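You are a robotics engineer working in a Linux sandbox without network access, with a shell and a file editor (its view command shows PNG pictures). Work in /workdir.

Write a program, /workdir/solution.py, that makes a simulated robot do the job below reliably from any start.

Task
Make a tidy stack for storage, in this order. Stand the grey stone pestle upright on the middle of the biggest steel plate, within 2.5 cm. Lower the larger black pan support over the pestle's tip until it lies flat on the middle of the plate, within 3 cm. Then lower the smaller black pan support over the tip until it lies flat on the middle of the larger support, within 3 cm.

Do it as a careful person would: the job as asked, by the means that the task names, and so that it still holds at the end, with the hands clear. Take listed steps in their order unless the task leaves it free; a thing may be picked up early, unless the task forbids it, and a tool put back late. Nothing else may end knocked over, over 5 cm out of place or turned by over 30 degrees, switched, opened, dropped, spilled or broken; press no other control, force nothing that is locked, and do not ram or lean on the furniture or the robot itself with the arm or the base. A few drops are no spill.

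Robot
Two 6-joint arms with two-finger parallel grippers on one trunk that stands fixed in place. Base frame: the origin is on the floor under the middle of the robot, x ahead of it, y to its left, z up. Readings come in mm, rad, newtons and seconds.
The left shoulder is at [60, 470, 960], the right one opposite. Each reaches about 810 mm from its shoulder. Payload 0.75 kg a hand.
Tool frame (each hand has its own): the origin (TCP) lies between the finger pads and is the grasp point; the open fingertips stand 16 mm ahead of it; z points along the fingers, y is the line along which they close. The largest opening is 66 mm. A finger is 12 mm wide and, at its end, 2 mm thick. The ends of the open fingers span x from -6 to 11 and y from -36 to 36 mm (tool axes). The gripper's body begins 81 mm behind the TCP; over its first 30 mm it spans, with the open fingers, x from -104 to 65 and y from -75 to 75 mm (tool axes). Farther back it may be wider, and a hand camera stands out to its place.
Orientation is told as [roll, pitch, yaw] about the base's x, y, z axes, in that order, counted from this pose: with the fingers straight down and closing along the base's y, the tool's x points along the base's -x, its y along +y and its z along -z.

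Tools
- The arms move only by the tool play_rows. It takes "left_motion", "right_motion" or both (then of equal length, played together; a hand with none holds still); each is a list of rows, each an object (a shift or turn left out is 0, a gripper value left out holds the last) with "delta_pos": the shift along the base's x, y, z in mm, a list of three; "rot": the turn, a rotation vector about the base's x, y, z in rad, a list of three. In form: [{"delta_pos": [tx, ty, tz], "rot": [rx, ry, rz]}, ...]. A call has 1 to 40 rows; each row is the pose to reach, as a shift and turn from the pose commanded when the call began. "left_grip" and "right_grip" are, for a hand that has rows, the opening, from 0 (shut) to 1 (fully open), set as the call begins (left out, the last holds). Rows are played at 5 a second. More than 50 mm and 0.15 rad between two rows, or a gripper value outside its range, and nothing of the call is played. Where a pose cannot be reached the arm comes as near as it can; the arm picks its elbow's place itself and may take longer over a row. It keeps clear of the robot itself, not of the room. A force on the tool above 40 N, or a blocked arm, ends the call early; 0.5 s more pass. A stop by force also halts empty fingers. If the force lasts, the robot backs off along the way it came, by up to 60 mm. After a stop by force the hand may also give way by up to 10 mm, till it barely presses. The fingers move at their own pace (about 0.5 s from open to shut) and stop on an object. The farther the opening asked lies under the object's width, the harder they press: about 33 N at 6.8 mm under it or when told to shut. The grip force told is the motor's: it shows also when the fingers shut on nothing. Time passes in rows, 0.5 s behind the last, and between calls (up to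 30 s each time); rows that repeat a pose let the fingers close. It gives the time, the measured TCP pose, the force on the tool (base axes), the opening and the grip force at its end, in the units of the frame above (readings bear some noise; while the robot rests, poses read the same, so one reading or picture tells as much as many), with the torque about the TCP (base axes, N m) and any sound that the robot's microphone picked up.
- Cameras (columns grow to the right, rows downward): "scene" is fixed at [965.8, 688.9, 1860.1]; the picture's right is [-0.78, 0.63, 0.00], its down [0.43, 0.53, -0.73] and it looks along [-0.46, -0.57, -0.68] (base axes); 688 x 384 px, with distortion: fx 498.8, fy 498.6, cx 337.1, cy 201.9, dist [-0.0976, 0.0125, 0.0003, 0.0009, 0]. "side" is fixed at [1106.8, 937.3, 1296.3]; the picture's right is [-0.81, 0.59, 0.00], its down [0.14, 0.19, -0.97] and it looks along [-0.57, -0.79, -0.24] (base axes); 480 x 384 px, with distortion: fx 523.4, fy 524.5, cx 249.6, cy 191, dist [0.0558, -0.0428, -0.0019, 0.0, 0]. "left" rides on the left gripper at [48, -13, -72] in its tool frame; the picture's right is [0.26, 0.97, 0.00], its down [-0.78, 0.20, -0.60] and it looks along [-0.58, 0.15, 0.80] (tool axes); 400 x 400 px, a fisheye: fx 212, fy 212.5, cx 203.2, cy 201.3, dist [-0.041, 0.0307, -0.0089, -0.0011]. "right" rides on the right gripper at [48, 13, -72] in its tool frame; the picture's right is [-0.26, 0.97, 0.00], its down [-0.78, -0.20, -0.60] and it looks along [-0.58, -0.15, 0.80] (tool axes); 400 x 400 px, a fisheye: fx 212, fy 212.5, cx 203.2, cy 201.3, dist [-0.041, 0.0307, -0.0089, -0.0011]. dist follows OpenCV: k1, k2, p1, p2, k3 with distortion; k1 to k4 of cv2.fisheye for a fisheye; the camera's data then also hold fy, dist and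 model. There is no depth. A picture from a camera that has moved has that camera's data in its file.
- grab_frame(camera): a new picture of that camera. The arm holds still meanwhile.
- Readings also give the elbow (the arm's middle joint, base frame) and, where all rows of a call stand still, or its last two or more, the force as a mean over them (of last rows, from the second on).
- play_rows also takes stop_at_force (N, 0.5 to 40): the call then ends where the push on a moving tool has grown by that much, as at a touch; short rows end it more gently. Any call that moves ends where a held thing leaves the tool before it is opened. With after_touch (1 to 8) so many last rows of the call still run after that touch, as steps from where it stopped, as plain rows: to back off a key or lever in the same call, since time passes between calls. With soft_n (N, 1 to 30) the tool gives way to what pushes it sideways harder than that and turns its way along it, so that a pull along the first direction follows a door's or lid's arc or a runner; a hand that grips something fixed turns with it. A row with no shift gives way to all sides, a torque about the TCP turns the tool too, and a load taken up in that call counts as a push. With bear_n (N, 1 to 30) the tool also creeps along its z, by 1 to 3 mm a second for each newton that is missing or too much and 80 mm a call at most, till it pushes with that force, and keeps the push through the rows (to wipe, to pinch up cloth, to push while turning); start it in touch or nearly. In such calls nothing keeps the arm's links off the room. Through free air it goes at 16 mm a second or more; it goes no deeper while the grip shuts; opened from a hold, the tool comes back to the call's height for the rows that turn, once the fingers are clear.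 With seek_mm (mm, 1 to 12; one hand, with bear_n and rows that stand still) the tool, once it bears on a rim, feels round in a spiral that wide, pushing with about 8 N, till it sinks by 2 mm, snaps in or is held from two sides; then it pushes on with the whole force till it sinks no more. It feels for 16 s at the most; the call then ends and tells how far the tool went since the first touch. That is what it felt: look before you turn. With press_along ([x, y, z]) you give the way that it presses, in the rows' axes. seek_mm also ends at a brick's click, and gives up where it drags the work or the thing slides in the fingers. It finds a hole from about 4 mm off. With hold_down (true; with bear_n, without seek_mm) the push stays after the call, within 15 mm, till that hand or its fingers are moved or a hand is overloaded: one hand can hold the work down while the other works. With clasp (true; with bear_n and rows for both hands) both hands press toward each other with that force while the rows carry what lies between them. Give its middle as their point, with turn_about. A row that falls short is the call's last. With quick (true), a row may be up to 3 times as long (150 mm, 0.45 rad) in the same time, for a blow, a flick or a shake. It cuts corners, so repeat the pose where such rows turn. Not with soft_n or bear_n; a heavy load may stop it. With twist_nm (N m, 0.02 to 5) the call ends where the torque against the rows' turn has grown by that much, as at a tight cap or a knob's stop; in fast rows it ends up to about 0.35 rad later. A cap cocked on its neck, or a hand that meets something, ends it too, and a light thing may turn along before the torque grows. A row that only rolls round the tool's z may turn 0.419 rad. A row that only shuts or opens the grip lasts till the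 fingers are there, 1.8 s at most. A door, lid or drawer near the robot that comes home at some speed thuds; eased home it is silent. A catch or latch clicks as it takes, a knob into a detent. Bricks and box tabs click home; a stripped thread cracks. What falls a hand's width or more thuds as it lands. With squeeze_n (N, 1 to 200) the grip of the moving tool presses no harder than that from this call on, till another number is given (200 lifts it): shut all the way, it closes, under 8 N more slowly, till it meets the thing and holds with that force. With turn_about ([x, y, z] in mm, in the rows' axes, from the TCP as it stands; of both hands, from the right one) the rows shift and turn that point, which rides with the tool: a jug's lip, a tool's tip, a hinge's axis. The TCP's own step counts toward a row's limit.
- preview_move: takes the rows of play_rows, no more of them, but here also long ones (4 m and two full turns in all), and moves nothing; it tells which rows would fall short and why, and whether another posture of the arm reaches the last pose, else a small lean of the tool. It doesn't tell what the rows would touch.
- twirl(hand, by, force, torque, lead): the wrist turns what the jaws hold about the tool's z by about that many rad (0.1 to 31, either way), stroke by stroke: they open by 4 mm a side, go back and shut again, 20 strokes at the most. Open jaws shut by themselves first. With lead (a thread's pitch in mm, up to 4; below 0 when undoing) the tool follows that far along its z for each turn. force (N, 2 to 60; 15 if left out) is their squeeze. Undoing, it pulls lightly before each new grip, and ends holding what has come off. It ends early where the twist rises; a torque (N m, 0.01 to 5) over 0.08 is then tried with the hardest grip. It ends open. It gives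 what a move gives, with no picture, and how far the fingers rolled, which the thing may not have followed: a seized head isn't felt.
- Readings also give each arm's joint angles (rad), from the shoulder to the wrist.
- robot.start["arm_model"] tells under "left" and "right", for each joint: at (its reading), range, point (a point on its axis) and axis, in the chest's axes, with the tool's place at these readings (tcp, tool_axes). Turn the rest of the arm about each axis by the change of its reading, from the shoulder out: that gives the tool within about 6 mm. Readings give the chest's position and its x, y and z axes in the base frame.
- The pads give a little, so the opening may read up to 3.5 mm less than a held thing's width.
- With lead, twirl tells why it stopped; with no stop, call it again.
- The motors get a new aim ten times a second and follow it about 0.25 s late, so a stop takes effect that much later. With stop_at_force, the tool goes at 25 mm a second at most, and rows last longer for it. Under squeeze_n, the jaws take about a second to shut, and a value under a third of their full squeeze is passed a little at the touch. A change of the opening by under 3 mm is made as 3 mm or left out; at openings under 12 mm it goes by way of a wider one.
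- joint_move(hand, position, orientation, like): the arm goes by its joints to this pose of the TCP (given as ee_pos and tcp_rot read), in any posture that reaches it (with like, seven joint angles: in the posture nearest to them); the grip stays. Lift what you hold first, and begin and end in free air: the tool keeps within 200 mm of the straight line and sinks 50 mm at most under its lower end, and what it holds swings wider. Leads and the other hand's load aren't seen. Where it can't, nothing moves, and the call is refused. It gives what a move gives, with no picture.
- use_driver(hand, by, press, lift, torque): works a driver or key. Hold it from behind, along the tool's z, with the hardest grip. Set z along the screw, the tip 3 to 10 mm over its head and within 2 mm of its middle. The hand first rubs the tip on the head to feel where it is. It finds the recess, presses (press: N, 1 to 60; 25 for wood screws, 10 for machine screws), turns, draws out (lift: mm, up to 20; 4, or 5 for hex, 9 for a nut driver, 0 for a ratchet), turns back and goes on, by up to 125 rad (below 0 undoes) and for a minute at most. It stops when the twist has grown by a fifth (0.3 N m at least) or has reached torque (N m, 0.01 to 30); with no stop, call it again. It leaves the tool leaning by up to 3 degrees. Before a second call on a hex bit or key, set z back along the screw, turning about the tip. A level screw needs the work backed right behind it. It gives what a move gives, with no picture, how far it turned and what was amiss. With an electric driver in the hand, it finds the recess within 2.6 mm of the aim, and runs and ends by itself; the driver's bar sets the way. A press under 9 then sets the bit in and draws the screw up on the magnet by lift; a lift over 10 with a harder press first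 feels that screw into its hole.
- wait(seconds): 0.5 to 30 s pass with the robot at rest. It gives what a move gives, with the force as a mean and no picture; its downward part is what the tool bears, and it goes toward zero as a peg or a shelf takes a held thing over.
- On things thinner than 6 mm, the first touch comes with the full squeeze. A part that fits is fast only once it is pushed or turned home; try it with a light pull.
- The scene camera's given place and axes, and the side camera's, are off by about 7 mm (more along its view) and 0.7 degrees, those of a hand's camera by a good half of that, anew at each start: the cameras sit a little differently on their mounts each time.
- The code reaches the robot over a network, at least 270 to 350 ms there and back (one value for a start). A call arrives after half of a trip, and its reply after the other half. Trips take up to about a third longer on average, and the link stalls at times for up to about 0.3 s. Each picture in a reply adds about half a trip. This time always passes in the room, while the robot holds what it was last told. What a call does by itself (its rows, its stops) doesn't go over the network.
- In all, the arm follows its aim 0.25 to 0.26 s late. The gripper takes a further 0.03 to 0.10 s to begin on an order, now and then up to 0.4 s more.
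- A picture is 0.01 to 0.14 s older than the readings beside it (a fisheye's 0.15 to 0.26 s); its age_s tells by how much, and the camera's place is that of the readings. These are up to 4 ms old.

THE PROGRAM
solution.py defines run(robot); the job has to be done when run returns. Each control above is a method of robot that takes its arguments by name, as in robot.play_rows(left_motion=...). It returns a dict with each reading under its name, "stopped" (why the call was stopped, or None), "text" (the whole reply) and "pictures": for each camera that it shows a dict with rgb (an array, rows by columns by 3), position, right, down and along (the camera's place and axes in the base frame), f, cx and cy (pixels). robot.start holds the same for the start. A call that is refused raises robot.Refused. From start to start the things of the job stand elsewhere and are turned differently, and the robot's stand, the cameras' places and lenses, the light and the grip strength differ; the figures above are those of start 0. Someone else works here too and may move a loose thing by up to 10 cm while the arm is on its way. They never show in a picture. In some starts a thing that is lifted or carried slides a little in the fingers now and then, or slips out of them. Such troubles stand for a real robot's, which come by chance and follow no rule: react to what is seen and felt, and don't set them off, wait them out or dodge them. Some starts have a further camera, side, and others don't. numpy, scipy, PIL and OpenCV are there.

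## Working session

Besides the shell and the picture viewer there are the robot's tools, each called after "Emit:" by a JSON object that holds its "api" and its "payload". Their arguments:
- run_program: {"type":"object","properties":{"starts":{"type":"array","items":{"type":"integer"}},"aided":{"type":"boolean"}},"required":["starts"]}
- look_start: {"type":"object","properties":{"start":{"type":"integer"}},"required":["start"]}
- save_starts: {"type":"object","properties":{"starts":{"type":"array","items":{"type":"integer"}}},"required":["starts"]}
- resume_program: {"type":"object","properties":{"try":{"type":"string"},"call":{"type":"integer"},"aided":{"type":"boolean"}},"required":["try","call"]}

Start 0 reads:
time_s: 0.0
left_ee_pos: [268.5, 110.1, 1079.7]
left_tcp_rot: [0.011, 0.007, 0.0]
left_contact_force: [1.2, -0.4, -0.6]
left_ft_torque: [-0.01, -0.02, 0.01]
left_width: 66.1
left_grasp_force: 0.0
left_joint angles: [1.045, 0.211, 0.0, 1.232, 0.002, 1.712, 1.044]
left_elbow: [121.2, 365.0, 1240.9]
right_ee_pos: [266.4, -114.4, 1080.2]
right_tcp_rot: [-0.009, 0.005, 0.0]
right_contact_force: [0.4, 1.3, 1.0]
right_ft_torque: [-0.03, 0.0, 0.01]
right_width: 66.1
right_grasp_force: 0.0
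right_joint angles: [1.044, 0.192, 0.0, 1.255, 0.0, 1.705, 1.044]
right_elbow: [118.0, -369.9, 1243.1]
chest position: [0.1, -0.1, 960.1]
chest axes: [[1.0, 0.0004, 0.0], [-0.0004, 1.0, 0.0], [0.0, 0.0, 1.0]]
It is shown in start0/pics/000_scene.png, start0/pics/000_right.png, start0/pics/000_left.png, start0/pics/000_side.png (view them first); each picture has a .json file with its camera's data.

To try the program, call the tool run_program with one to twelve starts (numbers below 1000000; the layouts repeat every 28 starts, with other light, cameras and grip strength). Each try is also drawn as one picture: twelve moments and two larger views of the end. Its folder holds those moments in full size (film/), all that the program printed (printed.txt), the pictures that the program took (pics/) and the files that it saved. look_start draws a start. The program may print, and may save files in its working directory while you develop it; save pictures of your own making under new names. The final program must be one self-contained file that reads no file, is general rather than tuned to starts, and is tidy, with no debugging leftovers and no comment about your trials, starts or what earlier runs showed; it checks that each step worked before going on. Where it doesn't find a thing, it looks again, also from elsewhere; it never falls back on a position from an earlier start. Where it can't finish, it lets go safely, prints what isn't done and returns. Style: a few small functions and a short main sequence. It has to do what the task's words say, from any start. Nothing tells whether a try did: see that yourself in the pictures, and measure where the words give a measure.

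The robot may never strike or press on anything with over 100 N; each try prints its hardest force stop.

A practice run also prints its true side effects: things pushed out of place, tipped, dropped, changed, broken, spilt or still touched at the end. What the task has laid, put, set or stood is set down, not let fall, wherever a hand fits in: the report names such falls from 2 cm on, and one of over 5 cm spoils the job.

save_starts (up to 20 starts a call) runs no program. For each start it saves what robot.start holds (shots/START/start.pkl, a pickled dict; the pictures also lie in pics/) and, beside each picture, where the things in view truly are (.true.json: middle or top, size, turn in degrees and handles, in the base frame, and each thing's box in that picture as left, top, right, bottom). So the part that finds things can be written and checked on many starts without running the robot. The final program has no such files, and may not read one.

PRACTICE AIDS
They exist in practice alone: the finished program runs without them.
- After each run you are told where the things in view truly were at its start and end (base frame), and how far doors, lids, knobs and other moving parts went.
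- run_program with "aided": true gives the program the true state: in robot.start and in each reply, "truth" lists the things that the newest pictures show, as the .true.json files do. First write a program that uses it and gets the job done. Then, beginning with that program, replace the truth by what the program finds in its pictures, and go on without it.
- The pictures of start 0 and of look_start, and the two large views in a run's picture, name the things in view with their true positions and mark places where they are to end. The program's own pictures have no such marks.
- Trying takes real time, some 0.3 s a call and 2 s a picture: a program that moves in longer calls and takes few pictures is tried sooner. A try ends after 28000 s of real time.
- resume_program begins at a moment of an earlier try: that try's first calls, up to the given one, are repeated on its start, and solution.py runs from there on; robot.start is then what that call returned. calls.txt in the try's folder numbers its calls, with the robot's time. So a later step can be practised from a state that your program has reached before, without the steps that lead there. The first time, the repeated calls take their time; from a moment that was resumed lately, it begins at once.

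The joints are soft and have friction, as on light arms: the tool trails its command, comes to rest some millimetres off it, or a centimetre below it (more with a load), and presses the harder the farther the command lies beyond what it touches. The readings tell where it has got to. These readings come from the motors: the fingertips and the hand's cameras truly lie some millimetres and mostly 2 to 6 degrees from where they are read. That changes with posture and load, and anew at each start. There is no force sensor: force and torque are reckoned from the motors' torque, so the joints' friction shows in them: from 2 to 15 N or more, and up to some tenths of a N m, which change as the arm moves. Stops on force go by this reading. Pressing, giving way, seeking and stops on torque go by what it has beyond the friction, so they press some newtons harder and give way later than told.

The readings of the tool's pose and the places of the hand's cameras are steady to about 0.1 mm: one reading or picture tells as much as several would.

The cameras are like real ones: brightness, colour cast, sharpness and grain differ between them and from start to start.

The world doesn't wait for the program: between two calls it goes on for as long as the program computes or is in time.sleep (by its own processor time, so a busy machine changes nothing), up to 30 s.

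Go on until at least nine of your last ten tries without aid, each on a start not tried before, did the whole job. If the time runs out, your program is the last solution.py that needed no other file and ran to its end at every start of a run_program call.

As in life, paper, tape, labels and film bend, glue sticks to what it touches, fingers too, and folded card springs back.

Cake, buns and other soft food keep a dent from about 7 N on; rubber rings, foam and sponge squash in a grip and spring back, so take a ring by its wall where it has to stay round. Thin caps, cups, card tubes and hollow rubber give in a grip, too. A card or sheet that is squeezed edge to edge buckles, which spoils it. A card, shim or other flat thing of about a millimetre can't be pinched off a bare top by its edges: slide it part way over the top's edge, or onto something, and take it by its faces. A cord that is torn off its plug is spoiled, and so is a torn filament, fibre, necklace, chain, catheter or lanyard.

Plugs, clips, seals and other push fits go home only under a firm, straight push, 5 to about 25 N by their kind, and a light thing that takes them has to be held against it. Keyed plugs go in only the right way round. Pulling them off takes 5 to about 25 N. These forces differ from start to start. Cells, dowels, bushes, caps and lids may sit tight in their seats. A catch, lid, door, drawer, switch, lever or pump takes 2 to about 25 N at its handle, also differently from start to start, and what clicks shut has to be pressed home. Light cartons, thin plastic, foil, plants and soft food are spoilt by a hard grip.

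```bash
cd /workdir; ls -laR . | head -50; cat start0/pics/*.json; nproc; free -g; python3 -c "import cv2, scipy, numpy; print(cv2.__version__, scipy.__version__, numpy.__version__)"; pip list 2>/dev/null
```

```text
.:
total 16
drwxr-xr-x  4 agent agent 4096 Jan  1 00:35 .
drwxr-xr-x 22 root  root  4096 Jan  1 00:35 ..
drwxr-xr-x  2 agent agent 4096 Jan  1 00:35 pics
drwxr-xr-x  3 agent agent 4096 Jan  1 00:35 start0

./pics:
total 8
drwxr-xr-x 2 agent agent 4096 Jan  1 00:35 .
drwxr-xr-x 4 agent agent 4096 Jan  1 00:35 ..

./start0:
total 12
drwxr-xr-x 3 agent agent 4096 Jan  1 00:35 .
drwxr-xr-x 4 agent agent 4096 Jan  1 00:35 ..
drwxr-xr-x 2 agent agent 4096 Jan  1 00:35 pics

./start0/pics:
total 1236
drwxr-xr-x 2 agent agent   4096 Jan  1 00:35 .
drwxr-xr-x 3 agent agent   4096 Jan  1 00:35 ..
-rw-r--r-- 1 agent agent    269 Jan  1  1970 000_left.json
-rw-r--r-- 1 agent agent 276651 Jan  1  1970 000_left.png
-rw-r--r-- 1 agent agent    275 Jan  1  1970 000_right.json
-rw-r--r-- 1 agent agent 273204 Jan  1  1970 000_right.png
-rw-r--r-- 1 agent agent    272 Jan  1  1970 000_scene.json
-rw-r--r-- 1 agent agent 429028 Jan  1  1970 000_scene.png
-rw-r--r-- 1 agent agent    271 Jan  1  1970 000_side.json
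-rw-r--r-- 1 agent agent 255269 Jan  1  1970 000_side.png
{"position": [220.2, 96.1, 1152.5], "right": [-0.257, 0.9664, 0.0121], "down": [0.7792, 0.1998, 0.594], "along": [0.5717, 0.162, -0.8043], "f": 212.0, "cx": 203.2, "cy": 201.3, "fy": 212.5, "dist": [-0.041, 0.0307, -0.0089, -0.0011], "model": "fisheye", "age_s": 0.176}{"position": [218.9, -101.2, 1153.4], "right": [0.2544, 0.967, -0.0105], "down": [0.7786, -0.1984, 0.5953], "along": [0.5736, -0.1597, -0.8035], "f": 212.0, "cx": 203.2, "cy": 201.3, "fy": 212.5, "dist": [-0.041, 0.0307, -0.0089, -0.0011], "model": "fisheye", "age_s": 0.205}{"position": [965.8, 688.9, 1860.1], "right": [-0.778, 0.6283, 0.0], "down": [0.4274, 0.5292, -0.733], "along": [-0.4605, -0.5703, -0.6802], "f": 498.8, "cx": 337.1, "cy": 201.9, "fy": 498.6, "dist": [-0.0976, 0.0125, 0.0003, 0.0009, 0], "model": "radial", "age_s": 0.099}{"position": [1106.8, 937.3, 1296.3], "right": [-0.8104, 0.5859, 0.0], "down": [0.1397, 0.1933, -0.9711], "along": [-0.569, -0.787, -0.2385], "f": 523.4, "cx": 249.6, "cy": 191.0, "fy": 524.5, "dist": [0.0558, -0.0428, -0.0019, 0.0, 0], "model": "radial", "age_s": 0.078}2
               total        used        free      shared  buff/cache   available
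Mem:               3           0           3           0           0           3
Swap:              0           0           0
4.12.0 1.16.1 2.3.5
```

View /workdir/start0/pics/000_scene.png

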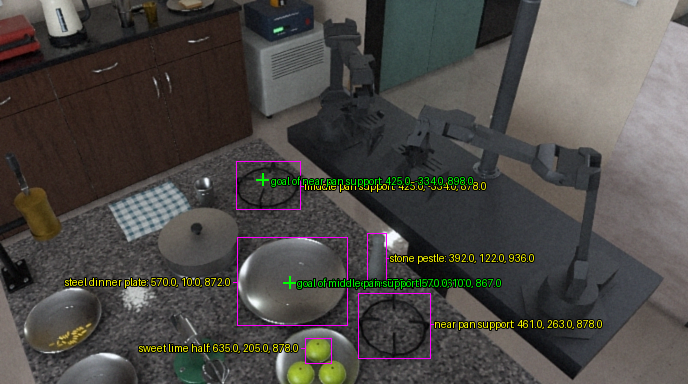

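View /workdir/start0/pics/000_right.png

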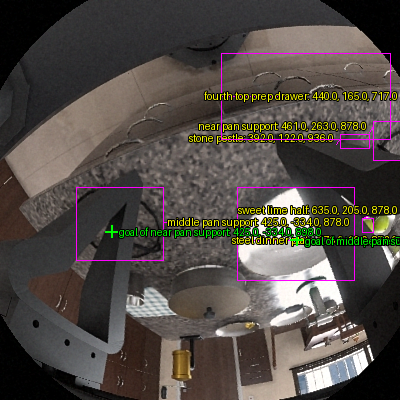

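View /workdir/start0/pics/000_left.png

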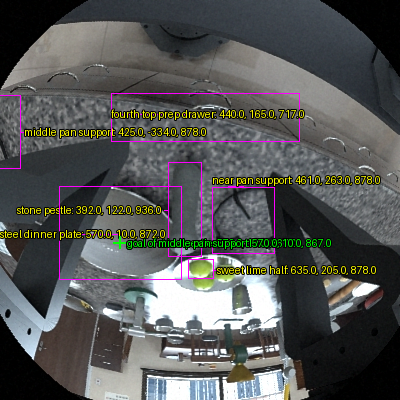

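View /workdir/start0/pics/000_side.png

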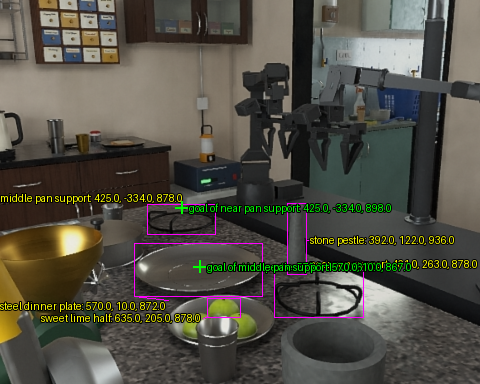

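Emit:
{"api": "save_starts", "payload": {"starts": [0,1,2,3,4,5,6,7,8,9,10,11,12,13,14,15,16,17,18,19]}}

```text
shots/0: start.pkl, pics/000_scene.true.json, pics/000_right.true.json, pics/000_left.true.json, pics/000_side.true.json
shots/1: start.pkl, pics/000_scene.true.json, pics/000_right.true.json, pics/000_left.true.json, pics/000_side.true.json
shots/2: start.pkl, pics/000_scene.true.json, pics/000_right.true.json, pics/000_left.true.json, pics/000_side.true.json
shots/3: start.pkl, pics/000_scene.true.json, pics/000_right.true.json, pics/000_left.true.json, pics/000_side.true.json
shots/4: start.pkl, pics/000_scene.true.json, pics/000_right.true.json, pics/000_left.true.json, pics/000_side.true.json
shots/5: start.pkl, pics/000_scene.true.json, pics/000_right.true.json, pics/000_left.true.json, pics/000_side.true.json
shots/6: start.pkl, pics/000_scene.true.json, pics/000_right.true.json, pics/000_left.true.json, pics/000_side.true.json
shots/7: start.pkl, pics/000_scene.true.json, pics/000_right.true.json, pics/000_left.true.json, pics/000_side.true.json
shots/8: start.pkl, pics/000_scene.true.json, pics/000_right.true.json, pics/000_left.true.json, pics/000_side.true.json
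shots/9: start.pkl, pics/000_scene.true.json, pics/000_right.true.json, pics/000_left.true.json, pics/000_side.true.json
shots/10: start.pkl, pics/000_scene.true.json, pics/000_right.true.json, pics/000_left.true.json, pics/000_side.true.json
shots/11: start.pkl, pics/000_scene.true.json, pics/000_right.true.json, pics/000_left.true.json, pics/000_side.true.json
shots/12: start.pkl, pics/000_scene.true.json, pics/000_right.true.json, pics/000_left.true.json, pics/000_side.true.json
shots/13: start.pkl, pics/000_scene.true.json, pics/000_right.true.json, pics/000_left.true.json, pics/000_side.true.json
shots/14: start.pkl, pics/000_scene.true.json, pics/000_right.true.json, pics/000_left.true.json, pics/000_side.true.json
shots/15: start.pkl, pics/000_scene.true.json, pics/000_right.true.json, pics/000_left.true.json, pics/000_side.true.json
shots/16: start.pkl, pics/000_scene.true.json, pics/000_right.true.json, pics/000_left.true.json, pics/000_side.true.json
shots/17: start.pkl, pics/000_scene.true.json, pics/000_right.true.json, pics/000_left.true.json, pics/000_side.true.json
shots/18: start.pkl, pics/000_scene.true.json, pics/000_right.true.json, pics/000_left.true.json, pics/000_side.true.json
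shots/19: start.pkl, pics/000_scene.true.json, pics/000_right.true.json, pics/000_left.true.json, pics/000_side.true.json
```

```bash
cd /workdir; ls shots/0 shots/0/pics; cat shots/0/pics/000_scene.true.json; echo; cat shots/0/pics/000_left.true.json; echo; python3 -c "
import pickle
d=pickle.load(open('shots/0/start.pkl','rb'))
for k,v in d.items():
    if k=='pictures':
        for c,p in v.items(): print(c,{a:(b if a!='rgb' else b.shape) for a,b in p.items()})
    else: print(k,v)
"
```

```text
shots/0:
pics
start.pkl

shots/0/pics:
000_left.json
000_left.png
000_left.true.json
000_right.json
000_right.png
000_right.true.json
000_scene.json
000_scene.png
000_scene.true.json
000_side.json
000_side.png
000_side.true.json
{"time_s": 0.0, "things": [{"name": "stone pestle", "centre": [392.0, 122.0, 936.0], "size": [42.0, 42.0, 152.0], "yaw": -16.0, "tilt": 0, "foot_top_z": [860.0, 1012.0], "handles": [[392.0, 122.0, 960.0]], "box": [367, 233, 386, 282]}, {"name": "steel dinner plate", "centre": [570.0, 10.0, 872.0], "size": [270.0, 270.0, 24.0], "yaw": 90.0, "tilt": 0, "foot_top_z": [860.0, 884.0], "box": [237, 237, 347, 325]}, {"name": "middle pan support", "centre": [425.0, -334.0, 878.0], "size": [189.0, 189.0, 37.0], "yaw": -90.0, "tilt": 0, "foot_top_z": [860.0, 897.0], "box": [236, 161, 300, 209]}, {"name": "near pan support", "centre": [461.0, 263.0, 878.0], "size": [159.0, 159.0, 37.0], "yaw": 3.0, "tilt": 0, "foot_top_z": [860.0, 897.0], "box": [358, 293, 430, 358]}, {"name": "fourth top prep drawer", "centre": [440.0, 165.0, 717.0], "handles": [[311.0, 165.0, 732.0]], "moves": "slides", "axis": [-1.0, 0.0, 0.0], "now": 0.0, "shut_open": [0.0, 290.0]}, {"name": "sweet lime half", "centre": [635.0, 205.0, 878.0], "size": [58.0, 55.0, 28.0], "yaw": -90.0, "tilt":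 0, "foot_top_z": [864.0, 892.0], "box": [305, 338, 331, 363]}]}
{"time_s": 0.0, "things": [{"name": "stone pestle", "centre": [392.0, 122.0, 936.0], "size": [42.0, 42.0, 152.0], "yaw": -16.0, "tilt": 0, "foot_top_z": [860.0, 1012.0], "handles": [[392.0, 122.0, 960.0]], "box": [168, 162, 201, 256]}, {"name": "steel dinner plate", "centre": [570.0, 10.0, 872.0], "size": [270.0, 270.0, 24.0], "yaw": 90.0, "tilt": 0, "foot_top_z": [860.0, 884.0], "box": [59, 186, 181, 279]}, {"name": "middle pan support", "centre": [425.0, -334.0, 878.0], "size": [189.0, 189.0, 37.0], "yaw": -90.0, "tilt": 0, "foot_top_z": [860.0, 897.0], "box": [-30, 95, 20, 168]}, {"name": "near pan support", "centre": [461.0, 263.0, 878.0], "size": [159.0, 159.0, 37.0], "yaw": 3.0, "tilt": 0, "foot_top_z": [860.0, 897.0], "box": [212, 187, 274, 253]}, {"name": "fourth top prep drawer", "centre": [440.0, 165.0, 717.0], "handles": [[311.0, 165.0, 732.0]], "moves": "slides", "axis": [-1.0, 0.0, 0.0], "now": 0.0, "shut_open": [0.0, 290.0], "box": [111, 93, 299, 141]}, {"name": "sweet lime half", "centre": [635.0, 205.0, 878.0], "size": [58.0, 55.0, 28.0], "yaw": -90.0, "tilt": 0, "foot_top_z": [864.0, 892.0], "box": [188, 259, 213, 278]}]}
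stopped None
text time_s: 0.0
left_ee_pos: [268.5, 110.1, 1079.7]
left_tcp_rot: [0.011, 0.007, 0.0]
left_contact_force: [1.2, -0.4, -0.6]
left_ft_torque: [-0.01, -0.02, 0.01]
left_width: 66.1
left_grasp_force: 0.0
left_joint angles: [1.045, 0.211, 0.0, 1.232, 0.002, 1.712, 1.044]
left_elbow: [121.2, 365.0, 1240.9]
right_ee_pos: [266.4, -114.4, 1080.2]
right_tcp_rot: [-0.009, 0.005, 0.0]
right_contact_force: [0.4, 1.3, 1.0]
right_ft_torque: [-0.03, 0.0, 0.01]
right_width: 66.1
right_grasp_force: 0.0
right_joint angles: [1.044, 0.192, 0.0, 1.255, 0.0, 1.705, 1.044]
right_elbow: [118.0, -369.9, 1243.1]
chest position: [0.1, -0.1, 960.1]
chest axes: [[1.0, 0.0004, 0.0], [-0.0004, 1.0, 0.0], [0.0, 0.0, 1.0]]
time_s 0.0
left_ee_pos [268.5, 110.1, 1079.7]
left_tcp_rot [0.011, 0.007, 0.0]
left_contact_force [1.2, -0.4, -0.6]
left_ft_torque [-0.01, -0.02, 0.01]
left_width 66.1
left_grasp_force 0.0
left_joint angles [1.045, 0.211, 0.0, 1.232, 0.002, 1.712, 1.044]
left_elbow [121.2, 365.0, 1240.9]
right_ee_pos [266.4, -114.4, 1080.2]
right_tcp_rot [-0.009, 0.005, 0.0]
right_contact_force [0.4, 1.3, 1.0]
right_ft_torque [-0.03, 0.0, 0.01]
right_width 66.1
right_grasp_force 0.0
right_joint angles [1.044, 0.192, 0.0, 1.255, 0.0, 1.705, 1.044]
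right_elbow [118.0, -369.9, 1243.1]
chest position [0.1, -0.1, 960.1]
chest axes [[1.0, 0.0004, 0.0], [-0.0004, 1.0, 0.0], [0.0, 0.0, 1.0]]
scene {'position': array([ 965.8,  688.9, 1860.1]), 'right': array([-0.778 ,  0.6283,  0.    ]), 'down': array([ 0.4274,  0.5292, -0.733 ]), 'along': array([-0.4605, -0.5703, -0.6802]), 'f': 498.8, 'cx': 337.1, 'cy': 201.9, 'fy': 498.6, 'dist': array([-0.0976,  0.0125,  0.0003,  0.0009,  0.    ]), 'model': 'radial', 'age_s': 0.099, 'rgb': (384, 688, 3)}
right {'position': array([ 218.9, -101.2, 1153.4]), 'right': array([ 0.2544,  0.967 , -0.0105]), 'down': array([ 0.7786, -0.1984,  0.5953]), 'along': array([ 0.5736, -0.1597, -0.8035]), 'f': 212.0, 'cx': 203.2, 'cy': 201.3, 'fy': 212.5, 'dist': array([-0.041 ,  0.0307, -0.0089, -0.0011]), 'model': 'fisheye', 'age_s': 0.205, 'rgb': (400, 400, 3)}
left {'position': array([ 220.2,   96.1, 1152.5]), 'right': array([-0.257 ,  0.9664,  0.0121]), 'down': array([0.7792, 0.1998, 0.594 ]), 'along': array([ 0.5717,  0.162 , -0.8043]), 'f': 212.0, 'cx': 203.2, 'cy': 201.3, 'fy': 212.5, 'dist': array([-0.041 ,  0.0307, -0.0089, -0.0011]), 'model': 'fisheye', 'age_s': 0.176, 'rgb': (400, 400, 3)}
side {'position': array([1106.8,  937.3, 1296.3]), 'right': array([-0.8104,  0.5859,  0.    ]), 'down': array([ 0.1397,  0.1933, -0.9711]), 'along': array([-0.569 , -0.787 , -0.2385]), 'f': 523.4, 'cx': 249.6, 'cy': 191.0, 'fy': 524.5, 'dist': array([ 0.0558, -0.0428, -0.0019,  0.    ,  0.    ]), 'model': 'radial', 'age_s': 0.078, 'rgb': (384, 480, 3)}
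arm_model {'left': {'at': [1.0451, 0.21066, 0.0, 1.23133, 0.00105, 1.71287, 1.04371], 'range': [[-3.05433, 3.05433], [-1.81514, 1.22173], [0.0, 0.0], [0.03491, 3.10669], [-3.05433, 3.05433], [-1.8326, 2.19911], [-3.05433, 3.05433]], 'point': [[60.0, 470.0, -48.1], [60.0, 470.0, 0.0], [60.0, 470.0, 0.0], [120.7, 365.4, 280.9], [220.2, 193.8, 306.6], [270.0, 108.0, 319.4], [269.2, 109.2, 214.7]], 'axis': [[0.0, 0.0, -1.0], [0.865, 0.5018, 0.0], [0.0, 0.0, 0.0], [0.865, 0.5018, 0.0], [-0.4977, 0.8578, -0.1284], [0.865, 0.5017, -0.0011], [0.0076, -0.011, 0.9999]], 'slides': [False, False, False, False, False, False, False], 'tcp': [268.6, 110.2, 119.7], 'tool_axes': [[-1.0, 0.0007, 0.0068], [0.0007, 0.9999, 0.011], [-0.0068, 0.011, -0.9999]]}, 'right': {'at': [1.04423, 0.19199, 0.0, 1.25542, 0.00052, 1.70536, 1.04336], 'range': [[-3.05433, 3.05433], [-1.81514, 1.22173], [0.0, 0.0], [0.03491, 3.10669], [-3.05433, 3.05433], [-1.8326, 2.19911], [-3.05433, 3.05433]], 'point': [[60.0, -470.0, -48.0], [60.0, -470.0, 0.0], [60.0, -470.0, 0.0], [118.1, -370.0, 283.1], [217.9, -198.4, 307.8], [267.8, -112.6, 320.1], [267.2, -113.6, 215.3]], 'axis': [[0.0, 0.0, 1.0], [-0.8645, 0.5026, 0.0], [0.0, 0.0, 0.0], [-0.8645, 0.5026, 0.0], [0.4988, 0.8579, 0.1231], [-0.8645, 0.5026, 0.0005], [-0.006, -0.0094, -0.9999]], 'slides': [False, False, False, False, False, False, False], 'tcp': [266.7, -114.5, 120.3], 'tool_axes': [[-1.0, 0.0, 0.0052], [-0.0001, 1.0, -0.0094], [-0.0052, -0.0094, -0.9999]]}}
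```

Emit:
{"api": "save_starts", "payload": {"starts": [20,21,22,23,24,25,26,27,28,29,30,31,32,33,34,35,36,37,38,39]}}

```text
shots/20: start.pkl, pics/000_scene.true.json, pics/000_right.true.json, pics/000_left.true.json, pics/000_side.true.json
shots/21: start.pkl, pics/000_scene.true.json, pics/000_right.true.json, pics/000_left.true.json, pics/000_side.true.json
shots/22: start.pkl, pics/000_scene.true.json, pics/000_right.true.json, pics/000_left.true.json, pics/000_side.true.json
shots/23: start.pkl, pics/000_scene.true.json, pics/000_right.true.json, pics/000_left.true.json, pics/000_side.true.json
shots/24: start.pkl, pics/000_scene.true.json, pics/000_right.true.json, pics/000_left.true.json, pics/000_side.true.json
shots/25: start.pkl, pics/000_scene.true.json, pics/000_right.true.json, pics/000_left.true.json, pics/000_side.true.json
shots/26: start.pkl, pics/000_scene.true.json, pics/000_right.true.json, pics/000_left.true.json, pics/000_side.true.json
shots/27: start.pkl, pics/000_scene.true.json, pics/000_right.true.json, pics/000_left.true.json, pics/000_side.true.json
shots/28: start.pkl, pics/000_scene.true.json, pics/000_right.true.json, pics/000_left.true.json, pics/000_side.true.json
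shots/29: start.pkl, pics/000_scene.true.json, pics/000_right.true.json, pics/000_left.true.json, pics/000_side.true.json
shots/30: start.pkl, pics/000_scene.true.json, pics/000_right.true.json, pics/000_left.true.json, pics/000_side.true.json
shots/31: start.pkl, pics/000_scene.true.json, pics/000_right.true.json, pics/000_left.true.json, pics/000_side.true.json
shots/32: start.pkl, pics/000_scene.true.json, pics/000_right.true.json, pics/000_left.true.json, pics/000_side.true.json
shots/33: start.pkl, pics/000_scene.true.json, pics/000_right.true.json, pics/000_left.true.json, pics/000_side.true.json
shots/34: start.pkl, pics/000_scene.true.json, pics/000_right.true.json, pics/000_left.true.json, pics/000_side.true.json
shots/35: start.pkl, pics/000_scene.true.json, pics/000_right.true.json, pics/000_left.true.json, pics/000_side.true.json
shots/36: start.pkl, pics/000_scene.true.json, pics/000_right.true.json, pics/000_left.true.json, pics/000_side.true.json
shots/37: start.pkl, pics/000_scene.true.json, pics/000_right.true.json, pics/000_left.true.json, pics/000_side.true.json
shots/38: start.pkl, pics/000_scene.true.json, pics/000_right.true.json, pics/000_left.true.json, pics/000_side.true.json
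shots/39: start.pkl, pics/000_scene.true.json, pics/000_right.true.json, pics/000_left.true.json, pics/000_side.true.json
```

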